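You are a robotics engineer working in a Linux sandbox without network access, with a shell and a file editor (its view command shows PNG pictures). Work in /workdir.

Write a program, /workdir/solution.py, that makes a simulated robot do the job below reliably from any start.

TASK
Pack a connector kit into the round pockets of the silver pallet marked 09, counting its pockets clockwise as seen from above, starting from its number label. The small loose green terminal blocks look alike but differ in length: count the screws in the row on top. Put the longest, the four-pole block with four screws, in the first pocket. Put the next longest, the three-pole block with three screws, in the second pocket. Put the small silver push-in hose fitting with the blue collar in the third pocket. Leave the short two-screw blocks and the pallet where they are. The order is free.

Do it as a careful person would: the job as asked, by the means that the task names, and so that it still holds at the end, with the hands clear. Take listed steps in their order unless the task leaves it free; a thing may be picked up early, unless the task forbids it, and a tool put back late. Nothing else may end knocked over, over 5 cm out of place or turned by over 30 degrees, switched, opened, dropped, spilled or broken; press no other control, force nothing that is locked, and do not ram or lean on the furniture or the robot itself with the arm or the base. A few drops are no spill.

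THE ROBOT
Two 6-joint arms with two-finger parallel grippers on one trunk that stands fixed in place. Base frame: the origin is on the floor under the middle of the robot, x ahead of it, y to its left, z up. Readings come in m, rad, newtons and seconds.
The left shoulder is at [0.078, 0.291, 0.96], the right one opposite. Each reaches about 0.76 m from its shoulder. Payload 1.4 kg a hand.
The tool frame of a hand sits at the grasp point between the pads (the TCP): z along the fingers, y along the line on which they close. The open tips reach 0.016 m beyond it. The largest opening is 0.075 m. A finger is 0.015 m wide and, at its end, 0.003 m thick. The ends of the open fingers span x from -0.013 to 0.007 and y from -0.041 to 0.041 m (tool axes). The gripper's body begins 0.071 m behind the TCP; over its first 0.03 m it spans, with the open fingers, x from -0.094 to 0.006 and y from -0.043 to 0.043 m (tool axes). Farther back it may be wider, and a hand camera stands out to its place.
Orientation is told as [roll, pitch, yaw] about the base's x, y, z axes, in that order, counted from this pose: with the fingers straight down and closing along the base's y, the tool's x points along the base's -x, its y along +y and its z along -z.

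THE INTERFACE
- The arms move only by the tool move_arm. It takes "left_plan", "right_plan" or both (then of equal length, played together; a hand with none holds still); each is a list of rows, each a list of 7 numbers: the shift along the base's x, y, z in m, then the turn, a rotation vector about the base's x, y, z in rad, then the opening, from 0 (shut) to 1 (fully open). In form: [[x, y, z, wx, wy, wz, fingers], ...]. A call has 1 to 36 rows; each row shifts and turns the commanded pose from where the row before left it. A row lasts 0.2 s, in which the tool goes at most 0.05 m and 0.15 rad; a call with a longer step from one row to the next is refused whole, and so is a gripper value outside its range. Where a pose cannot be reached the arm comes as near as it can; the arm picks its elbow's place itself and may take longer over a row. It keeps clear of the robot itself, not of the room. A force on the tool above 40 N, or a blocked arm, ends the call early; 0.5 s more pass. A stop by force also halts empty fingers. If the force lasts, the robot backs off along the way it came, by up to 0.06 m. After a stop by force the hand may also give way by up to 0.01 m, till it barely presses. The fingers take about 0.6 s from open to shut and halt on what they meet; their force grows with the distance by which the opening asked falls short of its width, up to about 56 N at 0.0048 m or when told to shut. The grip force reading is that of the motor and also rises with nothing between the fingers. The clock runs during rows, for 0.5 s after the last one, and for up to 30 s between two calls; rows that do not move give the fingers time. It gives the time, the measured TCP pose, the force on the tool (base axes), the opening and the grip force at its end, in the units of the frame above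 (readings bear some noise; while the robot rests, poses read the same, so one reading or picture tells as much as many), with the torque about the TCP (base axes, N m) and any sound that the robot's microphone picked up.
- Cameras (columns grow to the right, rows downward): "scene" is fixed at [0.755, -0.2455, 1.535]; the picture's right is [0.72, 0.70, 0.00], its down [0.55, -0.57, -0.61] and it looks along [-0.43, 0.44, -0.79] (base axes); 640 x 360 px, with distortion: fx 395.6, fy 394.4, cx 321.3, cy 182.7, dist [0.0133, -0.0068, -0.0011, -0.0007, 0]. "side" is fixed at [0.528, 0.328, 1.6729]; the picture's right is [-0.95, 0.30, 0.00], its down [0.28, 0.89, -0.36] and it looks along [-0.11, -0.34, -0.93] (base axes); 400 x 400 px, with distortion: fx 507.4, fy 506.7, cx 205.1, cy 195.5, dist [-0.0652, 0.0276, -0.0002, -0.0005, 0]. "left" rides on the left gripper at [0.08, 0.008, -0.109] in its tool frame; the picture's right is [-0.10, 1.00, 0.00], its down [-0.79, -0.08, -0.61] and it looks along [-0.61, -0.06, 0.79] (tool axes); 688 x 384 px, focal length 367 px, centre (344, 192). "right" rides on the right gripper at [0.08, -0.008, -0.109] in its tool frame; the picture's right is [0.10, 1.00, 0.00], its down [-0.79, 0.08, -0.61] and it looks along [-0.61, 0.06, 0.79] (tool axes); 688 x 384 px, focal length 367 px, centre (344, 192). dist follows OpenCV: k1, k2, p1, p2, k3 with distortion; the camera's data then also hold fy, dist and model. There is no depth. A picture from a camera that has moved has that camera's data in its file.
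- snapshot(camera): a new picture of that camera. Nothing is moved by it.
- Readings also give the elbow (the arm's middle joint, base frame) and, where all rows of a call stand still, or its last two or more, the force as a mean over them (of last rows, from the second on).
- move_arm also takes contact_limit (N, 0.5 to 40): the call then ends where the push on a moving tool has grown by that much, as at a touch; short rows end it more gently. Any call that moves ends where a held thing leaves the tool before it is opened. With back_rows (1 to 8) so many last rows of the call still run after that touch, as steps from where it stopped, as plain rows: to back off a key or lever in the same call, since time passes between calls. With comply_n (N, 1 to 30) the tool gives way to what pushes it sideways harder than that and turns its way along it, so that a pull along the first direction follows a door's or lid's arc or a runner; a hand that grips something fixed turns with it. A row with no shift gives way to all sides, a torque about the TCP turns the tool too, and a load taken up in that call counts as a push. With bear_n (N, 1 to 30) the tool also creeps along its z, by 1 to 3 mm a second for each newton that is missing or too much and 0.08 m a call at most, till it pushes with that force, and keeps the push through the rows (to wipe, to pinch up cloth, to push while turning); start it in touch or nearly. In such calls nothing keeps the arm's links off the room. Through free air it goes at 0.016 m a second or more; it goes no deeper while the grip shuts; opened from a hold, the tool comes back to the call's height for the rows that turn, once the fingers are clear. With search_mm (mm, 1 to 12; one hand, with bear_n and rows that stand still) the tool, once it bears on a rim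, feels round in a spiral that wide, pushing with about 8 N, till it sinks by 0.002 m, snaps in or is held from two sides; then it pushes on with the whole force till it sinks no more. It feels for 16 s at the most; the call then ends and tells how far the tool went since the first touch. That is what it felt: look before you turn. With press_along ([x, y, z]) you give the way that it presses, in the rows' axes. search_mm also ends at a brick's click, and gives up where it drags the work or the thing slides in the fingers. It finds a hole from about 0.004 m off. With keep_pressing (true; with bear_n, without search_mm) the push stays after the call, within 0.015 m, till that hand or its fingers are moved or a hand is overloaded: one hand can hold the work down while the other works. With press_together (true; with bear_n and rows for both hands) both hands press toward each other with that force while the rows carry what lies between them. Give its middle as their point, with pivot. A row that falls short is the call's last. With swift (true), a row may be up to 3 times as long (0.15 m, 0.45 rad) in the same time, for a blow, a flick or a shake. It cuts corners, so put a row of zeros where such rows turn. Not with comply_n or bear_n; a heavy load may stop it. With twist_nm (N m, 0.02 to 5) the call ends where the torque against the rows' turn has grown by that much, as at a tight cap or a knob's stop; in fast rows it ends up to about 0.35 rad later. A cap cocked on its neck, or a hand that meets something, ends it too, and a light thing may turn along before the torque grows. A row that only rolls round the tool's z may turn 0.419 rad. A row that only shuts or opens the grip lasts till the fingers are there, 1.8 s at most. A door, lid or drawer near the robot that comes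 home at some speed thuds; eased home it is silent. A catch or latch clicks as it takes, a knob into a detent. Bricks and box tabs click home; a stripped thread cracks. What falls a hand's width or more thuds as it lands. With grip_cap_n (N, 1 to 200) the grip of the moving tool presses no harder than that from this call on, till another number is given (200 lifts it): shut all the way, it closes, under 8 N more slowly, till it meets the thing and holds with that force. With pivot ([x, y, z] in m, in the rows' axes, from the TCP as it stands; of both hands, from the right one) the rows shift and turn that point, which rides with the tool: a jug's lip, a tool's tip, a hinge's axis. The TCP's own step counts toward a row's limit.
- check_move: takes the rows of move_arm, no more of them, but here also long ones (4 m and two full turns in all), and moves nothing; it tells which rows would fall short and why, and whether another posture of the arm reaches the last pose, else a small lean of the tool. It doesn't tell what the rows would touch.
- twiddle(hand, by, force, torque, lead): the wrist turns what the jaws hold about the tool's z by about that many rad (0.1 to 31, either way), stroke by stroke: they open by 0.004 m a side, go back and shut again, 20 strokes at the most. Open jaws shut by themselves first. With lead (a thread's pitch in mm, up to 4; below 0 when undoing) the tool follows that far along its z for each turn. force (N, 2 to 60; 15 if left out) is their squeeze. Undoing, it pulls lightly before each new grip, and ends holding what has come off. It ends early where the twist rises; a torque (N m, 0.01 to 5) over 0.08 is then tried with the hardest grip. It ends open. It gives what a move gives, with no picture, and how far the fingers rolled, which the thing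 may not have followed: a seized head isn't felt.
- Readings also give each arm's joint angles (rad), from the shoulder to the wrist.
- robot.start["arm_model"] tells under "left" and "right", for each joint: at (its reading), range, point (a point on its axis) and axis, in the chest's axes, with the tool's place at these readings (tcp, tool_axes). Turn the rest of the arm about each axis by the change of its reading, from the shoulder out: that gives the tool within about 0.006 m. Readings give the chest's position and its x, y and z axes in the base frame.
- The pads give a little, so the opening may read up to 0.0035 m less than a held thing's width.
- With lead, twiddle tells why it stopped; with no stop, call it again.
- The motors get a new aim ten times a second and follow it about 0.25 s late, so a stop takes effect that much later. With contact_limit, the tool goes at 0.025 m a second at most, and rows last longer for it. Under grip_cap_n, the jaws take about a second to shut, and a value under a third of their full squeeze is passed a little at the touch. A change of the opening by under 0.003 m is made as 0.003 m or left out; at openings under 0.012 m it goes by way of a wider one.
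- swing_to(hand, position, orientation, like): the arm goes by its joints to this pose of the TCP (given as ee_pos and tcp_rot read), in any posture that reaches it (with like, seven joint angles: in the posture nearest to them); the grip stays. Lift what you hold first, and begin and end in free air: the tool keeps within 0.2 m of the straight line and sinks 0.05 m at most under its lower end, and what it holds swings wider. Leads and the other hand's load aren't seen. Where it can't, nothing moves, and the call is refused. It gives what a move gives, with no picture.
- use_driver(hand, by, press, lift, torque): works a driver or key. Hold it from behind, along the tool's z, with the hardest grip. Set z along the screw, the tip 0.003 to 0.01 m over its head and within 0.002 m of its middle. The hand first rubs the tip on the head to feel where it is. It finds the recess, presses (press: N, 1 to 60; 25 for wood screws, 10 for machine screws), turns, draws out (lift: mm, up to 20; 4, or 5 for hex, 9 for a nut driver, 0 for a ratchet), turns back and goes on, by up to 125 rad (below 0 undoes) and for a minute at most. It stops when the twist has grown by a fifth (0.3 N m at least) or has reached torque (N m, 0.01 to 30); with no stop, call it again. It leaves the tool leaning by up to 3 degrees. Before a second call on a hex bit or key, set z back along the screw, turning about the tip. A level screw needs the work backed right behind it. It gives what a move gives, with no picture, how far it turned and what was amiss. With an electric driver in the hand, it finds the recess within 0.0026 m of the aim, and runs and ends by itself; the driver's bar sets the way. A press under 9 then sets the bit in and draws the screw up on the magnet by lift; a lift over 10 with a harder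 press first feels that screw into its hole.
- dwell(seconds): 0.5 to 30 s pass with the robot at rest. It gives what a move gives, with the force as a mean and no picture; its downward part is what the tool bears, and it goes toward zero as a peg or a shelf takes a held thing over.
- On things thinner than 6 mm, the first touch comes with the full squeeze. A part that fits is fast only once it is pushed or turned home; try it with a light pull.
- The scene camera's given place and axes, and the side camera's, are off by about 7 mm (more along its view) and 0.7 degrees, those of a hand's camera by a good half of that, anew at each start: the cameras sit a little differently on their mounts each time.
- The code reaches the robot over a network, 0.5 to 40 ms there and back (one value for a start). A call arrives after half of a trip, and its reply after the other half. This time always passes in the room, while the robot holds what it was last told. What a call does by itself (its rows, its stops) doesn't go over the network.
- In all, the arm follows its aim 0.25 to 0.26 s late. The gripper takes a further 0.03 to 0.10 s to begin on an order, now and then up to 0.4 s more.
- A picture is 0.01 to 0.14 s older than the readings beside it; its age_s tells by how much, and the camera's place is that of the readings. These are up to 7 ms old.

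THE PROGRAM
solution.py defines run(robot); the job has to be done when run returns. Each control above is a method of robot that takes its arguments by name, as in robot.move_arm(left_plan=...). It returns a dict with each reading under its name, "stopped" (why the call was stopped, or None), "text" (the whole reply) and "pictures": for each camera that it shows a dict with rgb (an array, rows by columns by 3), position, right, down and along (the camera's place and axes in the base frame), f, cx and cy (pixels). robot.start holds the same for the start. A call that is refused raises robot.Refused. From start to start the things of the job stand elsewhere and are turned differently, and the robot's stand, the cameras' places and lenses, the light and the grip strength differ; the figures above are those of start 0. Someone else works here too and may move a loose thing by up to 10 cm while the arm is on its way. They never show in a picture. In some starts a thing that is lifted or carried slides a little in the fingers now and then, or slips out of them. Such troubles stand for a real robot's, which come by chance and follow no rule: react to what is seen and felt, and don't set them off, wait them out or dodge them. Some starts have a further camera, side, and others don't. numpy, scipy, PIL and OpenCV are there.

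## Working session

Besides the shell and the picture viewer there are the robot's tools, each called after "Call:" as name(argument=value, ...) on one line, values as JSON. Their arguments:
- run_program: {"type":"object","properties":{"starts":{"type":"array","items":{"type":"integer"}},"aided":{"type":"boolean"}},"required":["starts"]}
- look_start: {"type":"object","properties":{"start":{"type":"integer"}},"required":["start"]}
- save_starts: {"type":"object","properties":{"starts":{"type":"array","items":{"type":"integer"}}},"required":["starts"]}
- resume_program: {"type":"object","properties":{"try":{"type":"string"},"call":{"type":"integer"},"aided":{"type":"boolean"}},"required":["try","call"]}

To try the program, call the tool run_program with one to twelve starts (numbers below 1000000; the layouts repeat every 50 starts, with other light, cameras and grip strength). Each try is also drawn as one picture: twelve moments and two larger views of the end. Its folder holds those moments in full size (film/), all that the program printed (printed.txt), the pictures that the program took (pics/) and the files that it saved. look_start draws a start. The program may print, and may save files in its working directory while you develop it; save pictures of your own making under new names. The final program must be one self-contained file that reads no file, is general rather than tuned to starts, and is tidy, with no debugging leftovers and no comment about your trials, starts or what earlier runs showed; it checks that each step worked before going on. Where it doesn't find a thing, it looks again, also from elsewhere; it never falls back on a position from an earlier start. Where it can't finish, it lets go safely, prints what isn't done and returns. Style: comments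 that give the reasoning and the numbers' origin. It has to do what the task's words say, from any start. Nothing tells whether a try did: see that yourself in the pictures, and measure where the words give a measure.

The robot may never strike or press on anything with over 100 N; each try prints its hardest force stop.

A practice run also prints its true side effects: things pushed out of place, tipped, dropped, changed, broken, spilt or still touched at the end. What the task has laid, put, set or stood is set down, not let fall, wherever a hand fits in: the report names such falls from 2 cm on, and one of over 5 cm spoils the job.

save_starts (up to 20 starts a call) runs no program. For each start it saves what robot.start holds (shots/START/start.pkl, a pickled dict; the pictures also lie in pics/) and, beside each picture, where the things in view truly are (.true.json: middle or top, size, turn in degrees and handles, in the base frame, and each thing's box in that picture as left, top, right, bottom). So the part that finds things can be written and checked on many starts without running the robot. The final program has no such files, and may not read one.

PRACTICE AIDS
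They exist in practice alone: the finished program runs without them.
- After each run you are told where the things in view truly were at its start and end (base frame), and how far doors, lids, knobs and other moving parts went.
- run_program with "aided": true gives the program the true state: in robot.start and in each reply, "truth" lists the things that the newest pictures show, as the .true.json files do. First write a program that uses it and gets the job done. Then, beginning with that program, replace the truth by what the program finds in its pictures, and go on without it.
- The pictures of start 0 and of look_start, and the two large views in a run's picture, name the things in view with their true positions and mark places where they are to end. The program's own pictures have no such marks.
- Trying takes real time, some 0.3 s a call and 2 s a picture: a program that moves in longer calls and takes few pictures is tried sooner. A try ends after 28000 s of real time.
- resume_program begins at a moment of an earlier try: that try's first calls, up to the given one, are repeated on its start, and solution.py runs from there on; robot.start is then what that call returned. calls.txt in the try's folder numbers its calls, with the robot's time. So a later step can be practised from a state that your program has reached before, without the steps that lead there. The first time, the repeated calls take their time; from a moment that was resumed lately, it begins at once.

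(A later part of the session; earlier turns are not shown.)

Call:
run_program(starts=[40,41,42,43,44,45,46,47,48,49])

```text
start 40: the program ran to its end; ended at 192 s after 114 calls; force stops 0; side effects: none; picture: runs/030_start40/film.png
truly, at the start (base frame, m): four-pole terminal block middle [0.636, -0.01, 0.787], turned -90.0 degrees; front right pocket of pallet nine top [0.55, 0.142, 0.811], turned -1.0 degrees; three-pole terminal block middle [0.546, 0.01, 0.787], turned -90.0 degrees; front left pocket of pallet nine top [0.48, 0.143, 0.811], turned -1.0 degrees; push-in fitting middle [0.563, 0.061, 0.79], turned -84.0 degrees; rear left pocket of pallet nine top [0.482, 0.262, 0.811], turned -1.0 degrees; conveyor pallet middle [0.518, 0.195, 0.797], turned -1.0 degrees
truly, at the end (base frame, m): four-pole terminal block middle [0.546, 0.139, 0.818], turned -49.0 degrees; front right pocket of pallet nine top [0.55, 0.142, 0.811], turned -1.0 degrees; three-pole terminal block middle [0.479, 0.143, 0.818], turned -111.0 degrees; front left pocket of pallet nine top [0.48, 0.143, 0.811], turned -1.0 degrees; push-in fitting middle [0.481, 0.262, 0.821], turned -64.0 degrees; rear left pocket of pallet nine top [0.482, 0.262, 0.811], turned -1.0 degrees; conveyor pallet middle [0.518, 0.195, 0.797], turned -1.0 degrees
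truly, parts that move: inner left cupboard door turns from 0 (shut) to 100 (open) degrees: 0 at the start, 0 to 0 on the way, 0 at the end
The kit is packed.

start 41: the program ran to its end; ended at 227 s after 124 calls; force stops 0; side effects: none; picture: runs/030_start41/film.png
truly, at the start (base frame, m): four-pole terminal block middle [0.636, -0.11, 0.787], turned -90.0 degrees; front right pocket of pallet nine top [0.485, 0.112, 0.811], turned -92.0 degrees; three-pole terminal block middle [0.546, -0.09, 0.787], turned -90.0 degrees; front left pocket of pallet nine top [0.488, 0.182, 0.811], turned -92.0 degrees; push-in fitting middle [0.456, -0.16, 0.79], turned -83.0 degrees; rear left pocket of pallet nine top [0.607, 0.178, 0.811], turned -92.0 degrees; conveyor pallet middle [0.539, 0.143, 0.797], turned -92.0 degrees
truly, at the end (base frame, m): four-pole terminal block middle [0.484, 0.109, 0.818], turned -45.0 degrees; front right pocket of pallet nine top [0.485, 0.112, 0.811], turned -92.0 degrees; three-pole terminal block middle [0.482, 0.175, 0.818], turned -40.0 degrees; front left pocket of pallet nine top [0.488, 0.182, 0.811], turned -92.0 degrees; push-in fitting middle [0.608, 0.178, 0.821], turned -67.0 degrees; rear left pocket of pallet nine top [0.607, 0.178, 0.811], turned -92.0 degrees; conveyor pallet middle [0.539, 0.143, 0.797], turned -92.0 degrees
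truly, parts that move: inner left cupboard door turns from 0 (shut) to 100 (open) degrees: 0 at the start, 0 to 0 on the way, 0 at the end
The kit is packed.

start 42: the program ran to its end; ended at 346 s after 180 calls; force stops 0; side effects: none; picture: runs/030_start42/film.png
truly, at the start (base frame, m): four-pole terminal block middle [0.686, -0.06, 0.787], turned -90.0 degrees; front right pocket of pallet nine top [0.619, 0.223, 0.811], turned 152.0 degrees; three-pole terminal block middle [0.596, -0.04, 0.787], turned -90.0 degrees; front left pocket of pallet nine top [0.681, 0.19, 0.811], turned 152.0 degrees; push-in fitting middle [0.486, -0.082, 0.79], turned 97.0 degrees; rear left pocket of pallet nine top [0.625, 0.085, 0.811], turned 152.0 degrees; conveyor pallet middle [0.624, 0.161, 0.797], turned 152.0 degrees
truly, at the end (base frame, m): four-pole terminal block middle [0.614, 0.224, 0.818], turned -97.0 degrees; front right pocket of pallet nine top [0.619, 0.223, 0.811], turned 152.0 degrees; three-pole terminal block middle [0.677, 0.191, 0.818], turned -100.0 degrees; front left pocket of pallet nine top [0.681, 0.19, 0.811], turned 152.0 degrees; push-in fitting middle [0.628, 0.086, 0.821], turned 131.0 degrees; rear left pocket of pallet nine top [0.625, 0.085, 0.811], turned 152.0 degrees; conveyor pallet middle [0.624, 0.161, 0.797], turned 152.0 degrees
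Setback: the three-pole block is not where it was.
The kit is packed.

start 43: the program ran to its end; ended at 255 s after 142 calls; force stops 0; side effects: none; picture: runs/030_start43/film.png
truly, at the start (base frame, m): four-pole terminal block middle [0.586, -0.06, 0.787], turned -90.0 degrees; front right pocket of pallet nine top [0.549, 0.25, 0.811], turned 113.0 degrees; three-pole terminal block middle [0.496, -0.04, 0.787], turned -90.0 degrees; front left pocket of pallet nine top [0.576, 0.186, 0.811], turned 113.0 degrees; push-in fitting middle [0.453, -0.008, 0.79], turned 156.0 degrees; rear left pocket of pallet nine top [0.467, 0.139, 0.811], turned 113.0 degrees; conveyor pallet middle [0.514, 0.2, 0.797], turned 113.0 degrees
truly, at the end (base frame, m): four-pole terminal block middle [0.545, 0.252, 0.818], turned -96.0 degrees; front right pocket of pallet nine top [0.549, 0.25, 0.811], turned 113.0 degrees; three-pole terminal block middle [0.574, 0.188, 0.818], turned -102.0 degrees; front left pocket of pallet nine top [0.576, 0.186, 0.811], turned 113.0 degrees; push-in fitting middle [0.463, 0.144, 0.821], turned -174.0 degrees; rear left pocket of pallet nine top [0.467, 0.139, 0.811], turned 113.0 degrees; conveyor pallet middle [0.514, 0.2, 0.797], turned 113.0 degrees; coil spring middle [0.694, -0.43, 0.792], turned -70.0 degrees
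The kit is packed.

start 44: the program ran to its end; ended at 265 s after 148 calls; force stops 0; side effects: none; picture: runs/030_start44/film.png
truly, at the start (base frame, m): four-pole terminal block middle [0.686, -0.06, 0.787], turned -90.0 degrees; front right pocket of pallet nine top [0.636, 0.271, 0.811], turned 116.0 degrees; three-pole terminal block middle [0.596, -0.04, 0.787], turned -90.0 degrees; front left pocket of pallet nine top [0.667, 0.209, 0.811], turned 116.0 degrees; push-in fitting middle [0.521, -0.09, 0.79], turned 153.0 degrees; rear left pocket of pallet nine top [0.56, 0.156, 0.811], turned 116.0 degrees; conveyor pallet middle [0.604, 0.219, 0.797], turned 116.0 degrees
truly, at the end (base frame, m): four-pole terminal block middle [0.635, 0.273, 0.818], turned -93.0 degrees; front right pocket of pallet nine top [0.636, 0.272, 0.811], turned 116.0 degrees; three-pole terminal block middle [0.666, 0.21, 0.818], turned -97.0 degrees; front left pocket of pallet nine top [0.667, 0.209, 0.811], turned 116.0 degrees; push-in fitting middle [0.558, 0.159, 0.821], turned -162.0 degrees; rear left pocket of pallet nine top [0.56, 0.156, 0.811], turned 116.0 degrees; conveyor pallet middle [0.604, 0.219, 0.797], turned 116.0 degrees
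Setback: the three-pole block is not where it seemed to be.
The kit is packed.

start 45: the program ran to its end; ended at 227 s after 119 calls; force stops 0; side effects: none; picture: runs/030_start45/film.png
truly, at the start (base frame, m): four-pole terminal block middle [0.686, -0.01, 0.787], turned -90.0 degrees; front right pocket of pallet nine top [0.555, 0.246, 0.811], turned 144.0 degrees; three-pole terminal block middle [0.596, 0.01, 0.787], turned -90.0 degrees; front left pocket of pallet nine top [0.611, 0.204, 0.811], turned 144.0 degrees; push-in fitting middle [0.505, -0.167, 0.79], turned -6.0 degrees; rear left pocket of pallet nine top [0.541, 0.108, 0.811], turned 144.0 degrees; conveyor pallet middle [0.551, 0.184, 0.797], turned 144.0 degrees
truly, at the end (base frame, m): four-pole terminal block middle [0.556, 0.247, 0.818], turned -97.0 degrees; front right pocket of pallet nine top [0.555, 0.246, 0.811], turned 144.0 degrees; three-pole terminal block middle [0.608, 0.206, 0.818], turned -101.0 degrees; front left pocket of pallet nine top [0.611, 0.204, 0.811], turned 144.0 degrees; push-in fitting middle [0.545, 0.111, 0.821], turned 14.0 degrees; rear left pocket of pallet nine top [0.541, 0.108, 0.811], turned 144.0 degrees; conveyor pallet middle [0.551, 0.184, 0.797], turned 144.0 degrees
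The kit is packed.

start 46: the program ran to its end; ended at 241 s after 129 calls; force stops 0; side effects: none; picture: runs/030_start46/film.png
truly, at the start (base frame, m): four-pole terminal block middle [0.636, -0.06, 0.787], turned -90.0 degrees; front right pocket of pallet nine top [0.551, 0.171, 0.811], turned 152.0 degrees; three-pole terminal block middle [0.546, -0.04, 0.787], turned -90.0 degrees; front left pocket of pallet nine top [0.613, 0.138, 0.811], turned 152.0 degrees; push-in fitting middle [0.467, -0.171, 0.79], turned 77.0 degrees; rear left pocket of pallet nine top [0.557, 0.033, 0.811], turned 152.0 degrees; conveyor pallet middle [0.556, 0.109, 0.797], turned 152.0 degrees
truly, at the end (base frame, m): four-pole terminal block middle [0.549, 0.171, 0.818], turned -45.0 degrees; front right pocket of pallet nine top [0.551, 0.171, 0.811], turned 152.0 degrees; three-pole terminal block middle [0.613, 0.138, 0.818], turned -105.0 degrees; front left pocket of pallet nine top [0.613, 0.138, 0.811], turned 152.0 degrees; push-in fitting middle [0.559, 0.037, 0.821], turned 94.0 degrees; rear left pocket of pallet nine top [0.557, 0.033, 0.811], turned 152.0 degrees; conveyor pallet middle [0.556, 0.109, 0.797], turned 152.0 degrees
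Setback: the four-pole block is not where it was.
The kit is packed.

start 47: the program ran to its end; ended at 258 s after 133 calls; force stops 0; side effects: none; picture: runs/030_start47/film.png
truly, at the start (base frame, m): four-pole terminal block middle [0.586, -0.06, 0.787], turned -90.0 degrees; front right pocket of pallet nine top [0.522, 0.15, 0.811], turned -175.0 degrees; three-pole terminal block middle [0.496, -0.04, 0.787], turned -90.0 degrees; front left pocket of pallet nine top [0.591, 0.156, 0.811], turned -175.0 degrees; push-in fitting middle [0.448, -0.227, 0.79], turned 164.0 degrees; rear left pocket of pallet nine top [0.602, 0.038, 0.811], turned -175.0 degrees; conveyor pallet middle [0.559, 0.101, 0.797], turned -175.0 degrees; two-pole terminal block middle [0.576, -0.13, 0.787], turned -90.0 degrees
truly, at the end (base frame, m): four-pole terminal block middle [0.519, 0.149, 0.818], turned -45.0 degrees; front right pocket of pallet nine top [0.522, 0.15, 0.811], turned -175.0 degrees; three-pole terminal block middle [0.588, 0.158, 0.818], turned -105.0 degrees; front left pocket of pallet nine top [0.591, 0.156, 0.811], turned -175.0 degrees; push-in fitting middle [0.605, 0.042, 0.821], turned -174.0 degrees; rear left pocket of pallet nine top [0.602, 0.038, 0.811], turned -175.0 degrees; conveyor pallet middle [0.559, 0.101, 0.797], turned -175.0 degrees; coil spring middle [0.694, -0.43, 0.792], turned -70.0 degrees; coil spring middle [0.694, -0.381, 0.792], turned -90.0 degrees
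The kit is packed.

start 48: the program ran to its end; ended at 324 s after 175 calls; force stops 0; side effects: none; picture: runs/030_start48/film.png
truly, at the start (base frame, m): four-pole terminal block middle [0.636, -0.06, 0.787], turned -90.0 degrees; front right pocket of pallet nine top [0.658, 0.21, 0.811], turned 43.0 degrees; three-pole terminal block middle [0.546, -0.04, 0.787], turned -90.0 degrees; front left pocket of pallet nine top [0.607, 0.162, 0.811], turned 43.0 degrees; push-in fitting middle [0.495, -0.191, 0.79], turned -2.0 degrees; rear left pocket of pallet nine top [0.526, 0.25, 0.811], turned 43.0 degrees; conveyor pallet middle [0.598, 0.226, 0.797], turned 43.0 degrees; two-pole terminal block middle [0.626, -0.13, 0.787], turned -90.0 degrees
truly, at the end (base frame, m): four-pole terminal block middle [0.654, 0.212, 0.818], turned -99.0 degrees; front right pocket of pallet nine top [0.658, 0.21, 0.811], turned 43.0 degrees; three-pole terminal block middle [0.601, 0.165, 0.818], turned -104.0 degrees; front left pocket of pallet nine top [0.607, 0.162, 0.811], turned 43.0 degrees; push-in fitting middle [0.524, 0.251, 0.821], turned 24.0 degrees; rear left pocket of pallet nine top [0.526, 0.25, 0.811], turned 43.0 degrees; conveyor pallet middle [0.598, 0.226, 0.797], turned 43.0 degrees
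truly, parts that move: inner left cupboard door turns from 0 (shut) to 100 (open) degrees: 0 at the start, 0 to 0 on the way, 0 at the end
Setback: the four-pole block is not where it seemed to be.
The kit is packed.

start 49: the program ran to its end; ended at 216 s after 116 calls; force stops 0; side effects: none; picture: runs/030_start49/film.png
truly, at the start (base frame, m): four-pole terminal block middle [0.636, -0.11, 0.787], turned -90.0 degrees; front right pocket of pallet nine top [0.513, 0.131, 0.811], turned -155.0 degrees; three-pole terminal block middle [0.546, -0.09, 0.787], turned -90.0 degrees; front left pocket of pallet nine top [0.576, 0.161, 0.811], turned -155.0 degrees; push-in fitting middle [0.506, -0.081, 0.79], turned -26.0 degrees; rear left pocket of pallet nine top [0.627, 0.053, 0.811], turned -155.0 degrees; conveyor pallet middle [0.565, 0.098, 0.797], turned -155.0 degrees; two-pole terminal block middle [0.626, -0.18, 0.787], turned -90.0 degrees
truly, at the end (base frame, m): four-pole terminal block middle [0.509, 0.128, 0.818], turned -46.0 degrees; front right pocket of pallet nine top [0.513, 0.131, 0.811], turned -155.0 degrees; three-pole terminal block middle [0.573, 0.162, 0.818], turned -105.0 degrees; front left pocket of pallet nine top [0.576, 0.161, 0.811], turned -155.0 degrees; push-in fitting middle [0.626, 0.055, 0.821], turned 5.0 degrees; rear left pocket of pallet nine top [0.627, 0.053, 0.811], turned -155.0 degrees; conveyor pallet middle [0.565, 0.098, 0.797], turned -155.0 degrees
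The kit is packed.
```

View /workdir/runs/030_start41/film.png

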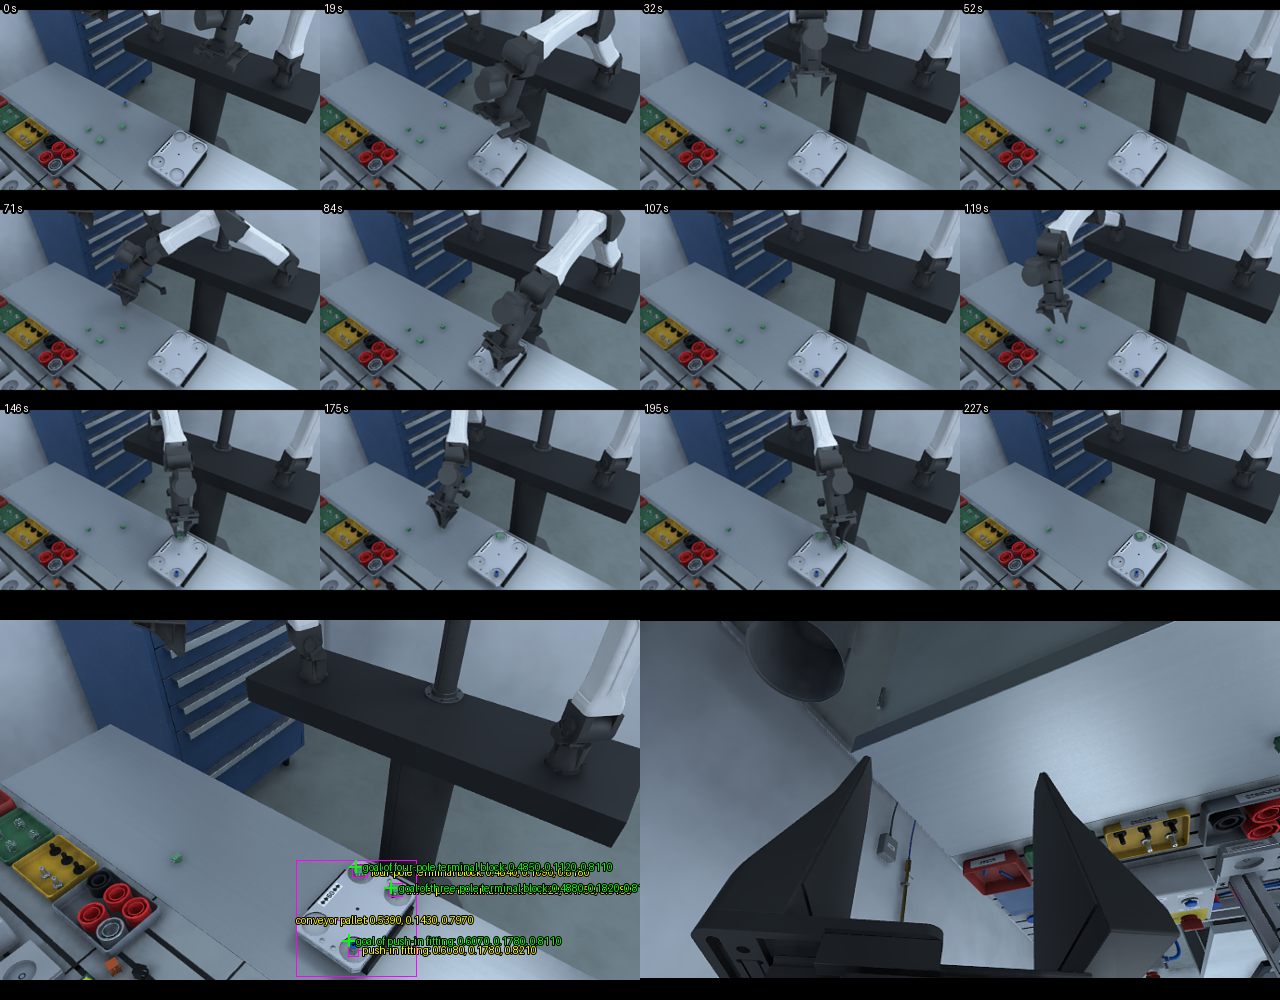

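```bash
cd /workdir && ls runs/030_start41 runs/030_start41/film; ls runs/030_start41/pics | tail -12; tail -5 runs/030_start41/calls.txt | cut -c1-200
```

```text
runs/030_start41:
calls.txt
film
film.png
pics
printed.txt
solution.py

runs/030_start41/film:
00_0s.png
01_19s.png
02_32s.png
03_52s.png
04_71s.png
05_84s.png
06_107s.png
07_119s.png
08_146s.png
09_175s.png
10_195s.png
11_227s.png
125_right.json
125_right.png
139_right.json
139_right.png
144_left.json
144_left.png
146_left.json
146_left.png
149_left.json
149_left.png
151_left.json
151_left.png
120 219.7 s move_arm
121 219.7 s snapshot
122 221.7 s move_arm
123 221.7 s snapshot
124 227.4 s move_arm
```

```bash
cd /workdir && python3 - <<'E'
import glob, cv2, numpy as np, os, json
tiles=[]
for s in range(40,50):
    d=f'runs/030_start{s}/pics'
    fs=sorted(glob.glob(d+'/*_left.png')+glob.glob(d+'/*_right.png'), key=lambda f:int(os.path.basename(f).split('_')[0]))
    print(s,[os.path.basename(f) for f in fs[-3:]])
    im=cv2.imread(fs[-1])
    t=im[0:300,170:520].copy()
    cv2.putText(t,str(s),(5,20),0,0.7,(0,255,255),2)
    tiles.append(t)
tiles+= [np.zeros_like(tiles[0])]*2
cv2.imwrite('v/final.png',np.vstack([np.hstack(tiles[i:i+4]) for i in (0,4,8)]))
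E
```

```text
40 ['134_left.png', '136_left.png', '138_left.png']
41 ['146_left.png', '149_left.png', '151_left.png']
42 ['199_left.png', '209_left.png', '211_left.png']
43 ['166_left.png', '168_left.png', '170_left.png']
44 ['163_left.png', '175_left.png', '177_left.png']
45 ['140_left.png', '142_left.png', '144_left.png']
46 ['139_right.png', '150_right.png', '155_left.png']
47 ['154_right.png', '159_left.png', '161_left.png']
48 ['204_left.png', '206_left.png', '208_left.png']
49 ['136_right.png', '140_left.png', '142_left.png']
```

View /workdir/v/final.png

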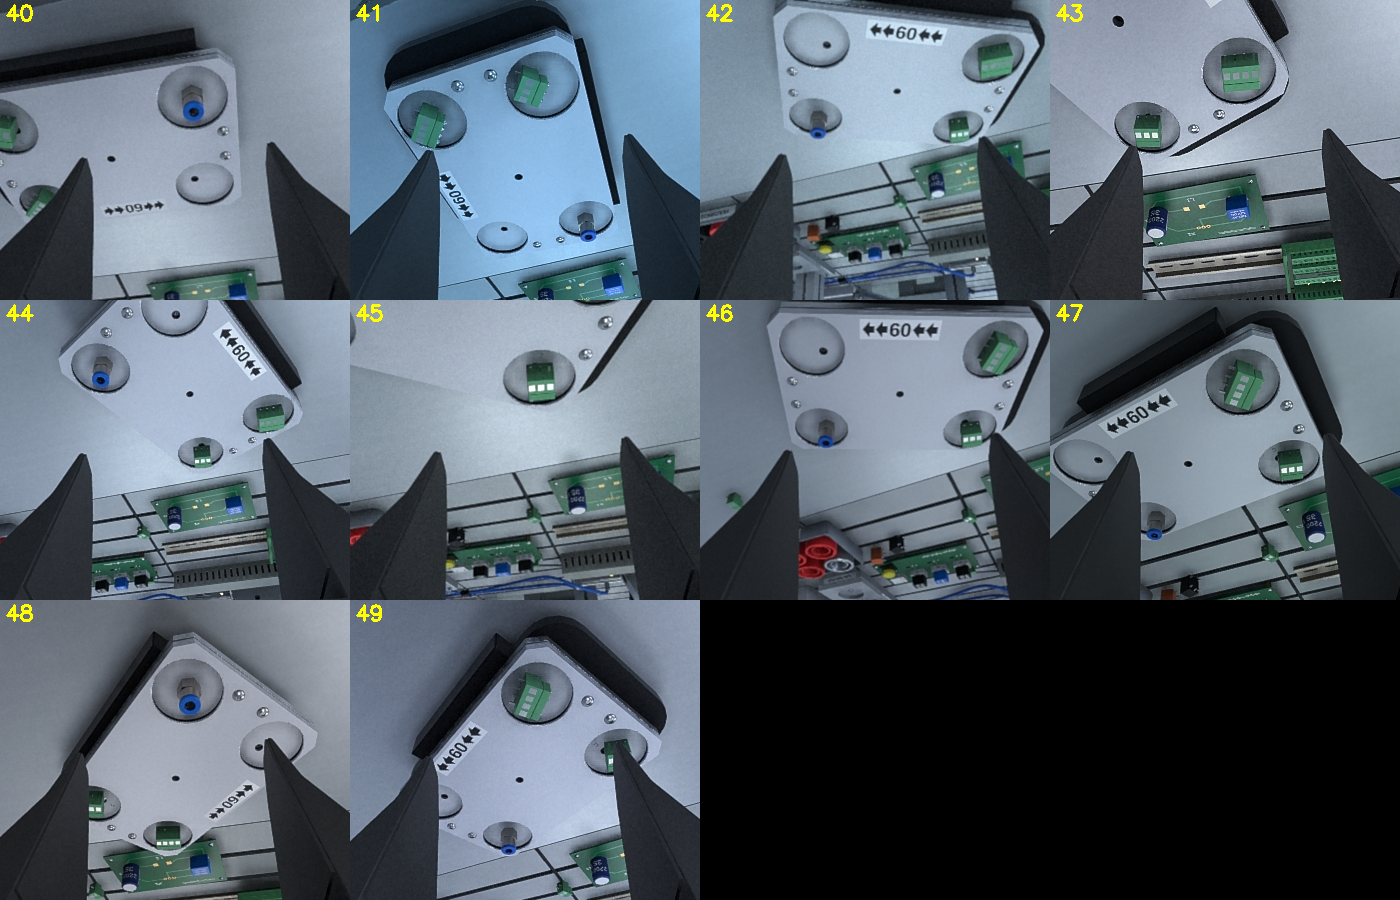

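Call:
run_program(starts=[1041,20342,3193,457744,90148,777707,5513,61219,808825,12331,999986,4002])

```text
start 1041: the program ran to its end; ended at 262 s after 146 calls; force stops 0; side effects: none; picture: runs/031_start1041/film.png
truly, at the start (base frame, m): four-pole terminal block middle [0.636, -0.11, 0.787], turned -90.0 degrees; front right pocket of pallet nine top [0.485, 0.112, 0.811], turned -92.0 degrees; three-pole terminal block middle [0.546, -0.09, 0.787], turned -90.0 degrees; front left pocket of pallet nine top [0.488, 0.182, 0.811], turned -92.0 degrees; push-in fitting middle [0.456, -0.16, 0.79], turned -83.0 degrees; rear left pocket of pallet nine top [0.607, 0.178, 0.811], turned -92.0 degrees; conveyor pallet middle [0.539, 0.143, 0.797], turned -92.0 degrees
truly, at the end (base frame, m): four-pole terminal block middle [0.484, 0.111, 0.818], turned -58.0 degrees; front right pocket of pallet nine top [0.485, 0.112, 0.811], turned -92.0 degrees; three-pole terminal block middle [0.484, 0.178, 0.818], turned -40.0 degrees; front left pocket of pallet nine top [0.488, 0.182, 0.811], turned -92.0 degrees; push-in fitting middle [0.605, 0.179, 0.821], turned -43.0 degrees; rear left pocket of pallet nine top [0.607, 0.178, 0.811], turned -92.0 degrees; conveyor pallet middle [0.539, 0.143, 0.797], turned -92.0 degrees
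truly, parts that move: relay test button slides from 0 (shut) to 4 (open) mm: -0 at the start, -0 to -0 on the way, -0 at the end; inner left cupboard door turns from 0 (shut) to 100 (open) degrees: 0 at the start, 0 to 0 on the way, 0 at the end
Setback: the four-pole block is not where it was.
The kit is packed.

start 20342: the program ran to its end; ended at 258 s after 141 calls; force stops 0; side effects: none; picture: runs/031_start20342/film.png
truly, at the start (base frame, m): four-pole terminal block middle [0.686, -0.06, 0.787], turned -90.0 degrees; front right pocket of pallet nine top [0.619, 0.223, 0.811], turned 152.0 degrees; three-pole terminal block middle [0.596, -0.04, 0.787], turned -90.0 degrees; front left pocket of pallet nine top [0.681, 0.19, 0.811], turned 152.0 degrees; push-in fitting middle [0.486, -0.082, 0.79], turned 97.0 degrees; rear left pocket of pallet nine top [0.625, 0.085, 0.811], turned 152.0 degrees; conveyor pallet middle [0.624, 0.161, 0.797], turned 152.0 degrees
truly, at the end (base frame, m): four-pole terminal block middle [0.617, 0.222, 0.818], turned -98.0 degrees; front right pocket of pallet nine top [0.619, 0.223, 0.811], turned 152.0 degrees; three-pole terminal block middle [0.68, 0.191, 0.818], turned -100.0 degrees; front left pocket of pallet nine top [0.681, 0.19, 0.811], turned 152.0 degrees; push-in fitting middle [0.625, 0.085, 0.821], turned 135.0 degrees; rear left pocket of pallet nine top [0.625, 0.085, 0.811], turned 152.0 degrees; conveyor pallet middle [0.624, 0.161, 0.797], turned 152.0 degrees
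The kit is packed.

start 3193: the program ran to its end; ended at 265 s after 135 calls; force stops 0; side effects: none; picture: runs/031_start3193/film.png
truly, at the start (base frame, m): four-pole terminal block middle [0.586, -0.06, 0.787], turned -90.0 degrees; front right pocket of pallet nine top [0.549, 0.25, 0.811], turned 113.0 degrees; three-pole terminal block middle [0.496, -0.04, 0.787], turned -90.0 degrees; front left pocket of pallet nine top [0.576, 0.186, 0.811], turned 113.0 degrees; push-in fitting middle [0.453, -0.008, 0.79], turned 156.0 degrees; rear left pocket of pallet nine top [0.467, 0.14, 0.811], turned 113.0 degrees; conveyor pallet middle [0.514, 0.2, 0.797], turned 113.0 degrees; two-pole terminal block middle [0.576, -0.13, 0.787], turned -90.0 degrees; relay middle [0.692, 0.227, 0.791], turned -87.0 degrees; capacitor middle [0.692, 0.152, 0.796], turned -87.0 degrees
truly, at the end (base frame, m): four-pole terminal block middle [0.546, 0.251, 0.818], turned -96.0 degrees; front right pocket of pallet nine top [0.549, 0.25, 0.811], turned 113.0 degrees; three-pole terminal block middle [0.574, 0.19, 0.818], turned -122.0 degrees; front left pocket of pallet nine top [0.576, 0.186, 0.811], turned 113.0 degrees; push-in fitting middle [0.463, 0.144, 0.821], turned -170.0 degrees; rear left pocket of pallet nine top [0.467, 0.14, 0.811], turned 113.0 degrees; conveyor pallet middle [0.514, 0.2, 0.797], turned 113.0 degrees; coil spring middle [0.694, -0.43, 0.792], turned -70.0 degrees
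Setback: the three-pole block is not where it was.
The kit is packed.

start 457744: the program ran to its end; ended at 258 s after 144 calls; force stops 0; side effects: none; picture: runs/031_start457744/film.png
truly, at the start (base frame, m): four-pole terminal block middle [0.686, -0.06, 0.787], turned -90.0 degrees; front right pocket of pallet nine top [0.636, 0.272, 0.811], turned 116.0 degrees; three-pole terminal block middle [0.596, -0.04, 0.787], turned -90.0 degrees; front left pocket of pallet nine top [0.667, 0.209, 0.811], turned 116.0 degrees; push-in fitting middle [0.521, -0.09, 0.79], turned 153.0 degrees; rear left pocket of pallet nine top [0.56, 0.156, 0.811], turned 116.0 degrees; conveyor pallet middle [0.604, 0.219, 0.797], turned 116.0 degrees
truly, at the end (base frame, m): four-pole terminal block middle [0.633, 0.272, 0.818], turned -93.0 degrees; front right pocket of pallet nine top [0.636, 0.272, 0.811], turned 116.0 degrees; three-pole terminal block middle [0.663, 0.21, 0.818], turned -99.0 degrees; front left pocket of pallet nine top [0.667, 0.209, 0.811], turned 116.0 degrees; push-in fitting middle [0.56, 0.157, 0.821], turned -160.0 degrees; rear left pocket of pallet nine top [0.56, 0.156, 0.811], turned 116.0 degrees; conveyor pallet middle [0.604, 0.219, 0.797], turned 116.0 degrees
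The kit is packed.

start 90148: the program ran to its end; ended at 300 s after 169 calls; force stops 0; side effects: none; picture: runs/031_start90148/film.png
truly, at the start (base frame, m): four-pole terminal block middle [0.636, -0.06, 0.787], turned -90.0 degrees; front right pocket of pallet nine top [0.658, 0.21, 0.811], turned 43.0 degrees; three-pole terminal block middle [0.546, -0.04, 0.787], turned -90.0 degrees; front left pocket of pallet nine top [0.607, 0.162, 0.811], turned 43.0 degrees; push-in fitting middle [0.495, -0.191, 0.79], turned -2.0 degrees; rear left pocket of pallet nine top [0.526, 0.25, 0.811], turned 43.0 degrees; conveyor pallet middle [0.598, 0.226, 0.797], turned 43.0 degrees; two-pole terminal block middle [0.626, -0.13, 0.787], turned -90.0 degrees
truly, at the end (base frame, m): four-pole terminal block middle [0.656, 0.211, 0.818], turned -98.0 degrees; front right pocket of pallet nine top [0.658, 0.21, 0.811], turned 43.0 degrees; three-pole terminal block middle [0.607, 0.164, 0.818], turned -103.0 degrees; front left pocket of pallet nine top [0.607, 0.162, 0.811], turned 43.0 degrees; push-in fitting middle [0.525, 0.251, 0.821], turned 1.0 degrees; rear left pocket of pallet nine top [0.526, 0.25, 0.811], turned 43.0 degrees; conveyor pallet middle [0.598, 0.226, 0.797], turned 43.0 degrees
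truly, parts that move: inner left cupboard door turns from 0 (shut) to 100 (open) degrees: 0 at the start, 0 to 0 on the way, 0 at the end
The kit is packed.

start 777707: the program ran to its end; ended at 318 s after 171 calls; force stops 0; side effects: none; picture: runs/031_start777707/film.png
truly, at the start (base frame, m): four-pole terminal block middle [0.636, -0.11, 0.787], turned -90.0 degrees; front right pocket of pallet nine top [0.492, 0.138, 0.811], turned -107.0 degrees; three-pole terminal block middle [0.546, -0.09, 0.787], turned -90.0 degrees; front left pocket of pallet nine top [0.512, 0.205, 0.811], turned -107.0 degrees; push-in fitting middle [0.51, -0.207, 0.79], turned -5.0 degrees; rear left pocket of pallet nine top [0.626, 0.17, 0.811], turned -107.0 degrees; conveyor pallet middle [0.552, 0.154, 0.797], turned -107.0 degrees; two-pole terminal block middle [0.626, -0.18, 0.787], turned -90.0 degrees
truly, at the end (base frame, m): four-pole terminal block middle [0.49, 0.136, 0.818], turned -44.0 degrees; front right pocket of pallet nine top [0.492, 0.138, 0.811], turned -107.0 degrees; three-pole terminal block middle [0.511, 0.206, 0.818], turned -101.0 degrees; front left pocket of pallet nine top [0.512, 0.205, 0.811], turned -107.0 degrees; push-in fitting middle [0.624, 0.171, 0.821], turned 18.0 degrees; rear left pocket of pallet nine top [0.626, 0.17, 0.811], turned -107.0 degrees; conveyor pallet middle [0.552, 0.154, 0.797], turned -107.0 degrees
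The kit is packed.

start 5513: the program ran to its end; ended at 356 s after 174 calls; force stops 0; side effects: none; picture: runs/031_start5513/film.png
truly, at the start (base frame, m): four-pole terminal block middle [0.686, -0.06, 0.787], turned -90.0 degrees; front right pocket of pallet nine top [0.681, 0.271, 0.811], turned 104.0 degrees; three-pole terminal block middle [0.596, -0.04, 0.787], turned -90.0 degrees; front left pocket of pallet nine top [0.698, 0.203, 0.811], turned 104.0 degrees; push-in fitting middle [0.575, -0.248, 0.79], turned 125.0 degrees; rear left pocket of pallet nine top [0.583, 0.175, 0.811], turned 104.0 degrees; conveyor pallet middle [0.639, 0.227, 0.797], turned 104.0 degrees
truly, at the end (base frame, m): four-pole terminal block middle [0.681, 0.272, 0.818], turned -93.0 degrees; front right pocket of pallet nine top [0.681, 0.271, 0.811], turned 104.0 degrees; three-pole terminal block middle [0.694, 0.205, 0.818], turned -98.0 degrees; front left pocket of pallet nine top [0.698, 0.203, 0.811], turned 104.0 degrees; push-in fitting middle [0.581, 0.176, 0.821], turned 157.0 degrees; rear left pocket of pallet nine top [0.583, 0.175, 0.811], turned 104.0 degrees; conveyor pallet middle [0.639, 0.227, 0.797], turned 104.0 degrees
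Setback: the four-pole block is not where it seemed to be.
The kit is packed.

start 61219: the program ran to its end; ended at 636 s after 269 calls; force stops 0; side effects: none; picture: runs/031_start61219/film.png
truly, at the start (base frame, m): four-pole terminal block middle [0.686, -0.06, 0.787], turned -90.0 degrees; front right pocket of pallet nine top [0.546, 0.195, 0.811], turned 170.0 degrees; three-pole terminal block middle [0.596, -0.04, 0.787], turned -90.0 degrees; front left pocket of pallet nine top [0.615, 0.182, 0.811], turned 170.0 degrees; push-in fitting middle [0.573, -0.187, 0.79], turned -93.0 degrees; rear left pocket of pallet nine top [0.594, 0.065, 0.811], turned 170.0 degrees; conveyor pallet middle [0.569, 0.137, 0.797], turned 170.0 degrees
truly, at the end (base frame, m): four-pole terminal block middle [0.771, -0.013, 0.787], turned -91.0 degrees; front right pocket of pallet nine top [0.546, 0.195, 0.811], turned 170.0 degrees; three-pole terminal block middle [0.614, 0.182, 0.818], turned -102.0 degrees; front left pocket of pallet nine top [0.615, 0.182, 0.811], turned 170.0 degrees; push-in fitting middle [0.597, 0.068, 0.821], turned -55.0 degrees; rear left pocket of pallet nine top [0.594, 0.065, 0.811], turned 170.0 degrees; conveyor pallet middle [0.569, 0.137, 0.797], turned 170.0 degrees
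Setback: the four-pole block is not where it was.
Setback: the four-pole block is not where it seemed to be.
Setback: the four-pole block is not where it seemed to be.
Setback: what is left was not found.
Setback: the four-pole block is not where it seemed to be.
Not done, as what is left was not found. Not packed: four-pole block.

start 808825: the program ran to its end; ended at 258 s after 147 calls; force stops 0; side effects: none; picture: runs/031_start808825/film.png
truly, at the start (base frame, m): four-pole terminal block middle [0.686, -0.06, 0.787], turned -90.0 degrees; front right pocket of pallet nine top [0.709, 0.113, 0.811], turned 6.0 degrees; three-pole terminal block middle [0.596, -0.04, 0.787], turned -90.0 degrees; front left pocket of pallet nine top [0.64, 0.105, 0.811], turned 6.0 degrees; push-in fitting middle [0.643, -0.051, 0.79], turned 99.0 degrees; rear left pocket of pallet nine top [0.627, 0.223, 0.811], turned 6.0 degrees; conveyor pallet middle [0.671, 0.161, 0.797], turned 6.0 degrees
truly, at the end (base frame, m): four-pole terminal block middle [0.705, 0.114, 0.818], turned -106.0 degrees; front right pocket of pallet nine top [0.709, 0.113, 0.811], turned 6.0 degrees; three-pole terminal block middle [0.637, 0.106, 0.818], turned -108.0 degrees; front left pocket of pallet nine top [0.64, 0.105, 0.811], turned 6.0 degrees; push-in fitting middle [0.627, 0.223, 0.821], turned 123.0 degrees; rear left pocket of pallet nine top [0.627, 0.223, 0.811], turned 6.0 degrees; conveyor pallet middle [0.671, 0.161, 0.797], turned 6.0 degrees
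The kit is packed.

start 12331: the program ran to its end; ended at 203 s after 119 calls; force stops 0; side effects: none; picture: runs/031_start12331/film.png
truly, at the start (base frame, m): four-pole terminal block middle [0.586, -0.01, 0.787], turned -90.0 degrees; front right pocket of pallet nine top [0.549, 0.199, 0.811], turned -29.0 degrees; three-pole terminal block middle [0.496, 0.01, 0.787], turned -90.0 degrees; front left pocket of pallet nine top [0.488, 0.232, 0.811], turned -29.0 degrees; push-in fitting middle [0.415, 0.036, 0.79], turned -11.0 degrees; rear left pocket of pallet nine top [0.545, 0.337, 0.811], turned -29.0 degrees; conveyor pallet middle [0.545, 0.261, 0.797], turned -29.0 degrees; capacitor middle [0.692, 0.202, 0.796], turned -87.0 degrees; relay middle [0.692, 0.277, 0.791], turned -87.0 degrees
truly, at the end (base frame, m): four-pole terminal block middle [0.549, 0.198, 0.818], turned -102.0 degrees; front right pocket of pallet nine top [0.549, 0.199, 0.811], turned -29.0 degrees; three-pole terminal block middle [0.485, 0.233, 0.818], turned -98.0 degrees; front left pocket of pallet nine top [0.488, 0.232, 0.811], turned -29.0 degrees; push-in fitting middle [0.543, 0.337, 0.821], turned 32.0 degrees; rear left pocket of pallet nine top [0.545, 0.337, 0.811], turned -29.0 degrees; conveyor pallet middle [0.545, 0.261, 0.797], turned -29.0 degrees
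The kit is packed.

start 999986: the program ran to its end; ended at 242 s after 137 calls; force stops 0; side effects: none; picture: runs/031_start999986/film.png
truly, at the start (base frame, m): four-pole terminal block middle [0.636, -0.06, 0.787], turned -90.0 degrees; front right pocket of pallet nine top [0.535, 0.19, 0.811], turned -173.0 degrees; three-pole terminal block middle [0.546, -0.04, 0.787], turned -90.0 degrees; front left pocket of pallet nine top [0.605, 0.198, 0.811], turned -173.0 degrees; push-in fitting middle [0.438, -0.174, 0.79], turned 29.0 degrees; rear left pocket of pallet nine top [0.619, 0.08, 0.811], turned -173.0 degrees; conveyor pallet middle [0.574, 0.142, 0.797], turned -173.0 degrees
truly, at the end (base frame, m): four-pole terminal block middle [0.532, 0.187, 0.818], turned -44.0 degrees; front right pocket of pallet nine top [0.535, 0.19, 0.811], turned -173.0 degrees; three-pole terminal block middle [0.603, 0.197, 0.818], turned -101.0 degrees; front left pocket of pallet nine top [0.605, 0.198, 0.811], turned -173.0 degrees; push-in fitting middle [0.615, 0.082, 0.821], turned 69.0 degrees; rear left pocket of pallet nine top [0.619, 0.08, 0.811], turned -173.0 degrees; conveyor pallet middle [0.574, 0.142, 0.797], turned -173.0 degrees
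The kit is packed.

start 4002: the program ran to its end; ended at 286 s after 160 calls; force stops 0; side effects: none; picture: runs/031_start4002/film.png
truly, at the start (base frame, m): four-pole terminal block middle [0.686, -0.11, 0.787], turned -90.0 degrees; front right pocket of pallet nine top [0.579, -0.01, 0.811], turned -50.0 degrees; three-pole terminal block middle [0.596, -0.09, 0.787], turned -90.0 degrees; front left pocket of pallet nine top [0.534, 0.044, 0.811], turned -50.0 degrees; push-in fitting middle [0.683, -0.227, 0.79], turned -75.0 degrees; rear left pocket of pallet nine top [0.625, 0.12, 0.811], turned -50.0 degrees; conveyor pallet middle [0.598, 0.049, 0.797], turned -50.0 degrees; two-pole terminal block middle [0.676, -0.18, 0.787], turned -90.0 degrees
truly, at the end (base frame, m): four-pole terminal block middle [0.58, -0.01, 0.818], turned -40.0 degrees; front right pocket of pallet nine top [0.579, -0.01, 0.811], turned -50.0 degrees; three-pole terminal block middle [0.532, 0.042, 0.818], turned -53.0 degrees; front left pocket of pallet nine top [0.534, 0.044, 0.811], turned -50.0 degrees; push-in fitting middle [0.623, 0.117, 0.821], turned -80.0 degrees; rear left pocket of pallet nine top [0.625, 0.12, 0.811], turned -50.0 degrees; conveyor pallet middle [0.598, 0.049, 0.797], turned -50.0 degrees
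Setback: the hand did not get to the fitting.
The kit is packed.
```

```bash
cd /workdir && python3 - <<'E'
import glob, cv2, numpy as np, os
rows=[]
for s in (42,44,46,48):
    fs=sorted(glob.glob(f'runs/030_start{s}/film/*.png'))
    tiles=[]
    for f in fs:
        im=cv2.imread(f)
        t=im[150:360,110:460]
        t=cv2.resize(t,(250,150),interpolation=cv2.INTER_AREA)
        cv2.putText(t,f'{s} '+os.path.basename(f)[3:-4],(3,12),0,0.45,(0,255,255),1)
        tiles.append(t)
    rows+= [np.hstack(tiles[:6]),np.hstack(tiles[6:12])]
cv2.imwrite('v/setb.png',np.vstack(rows))
E
```

```text
(no output)
```

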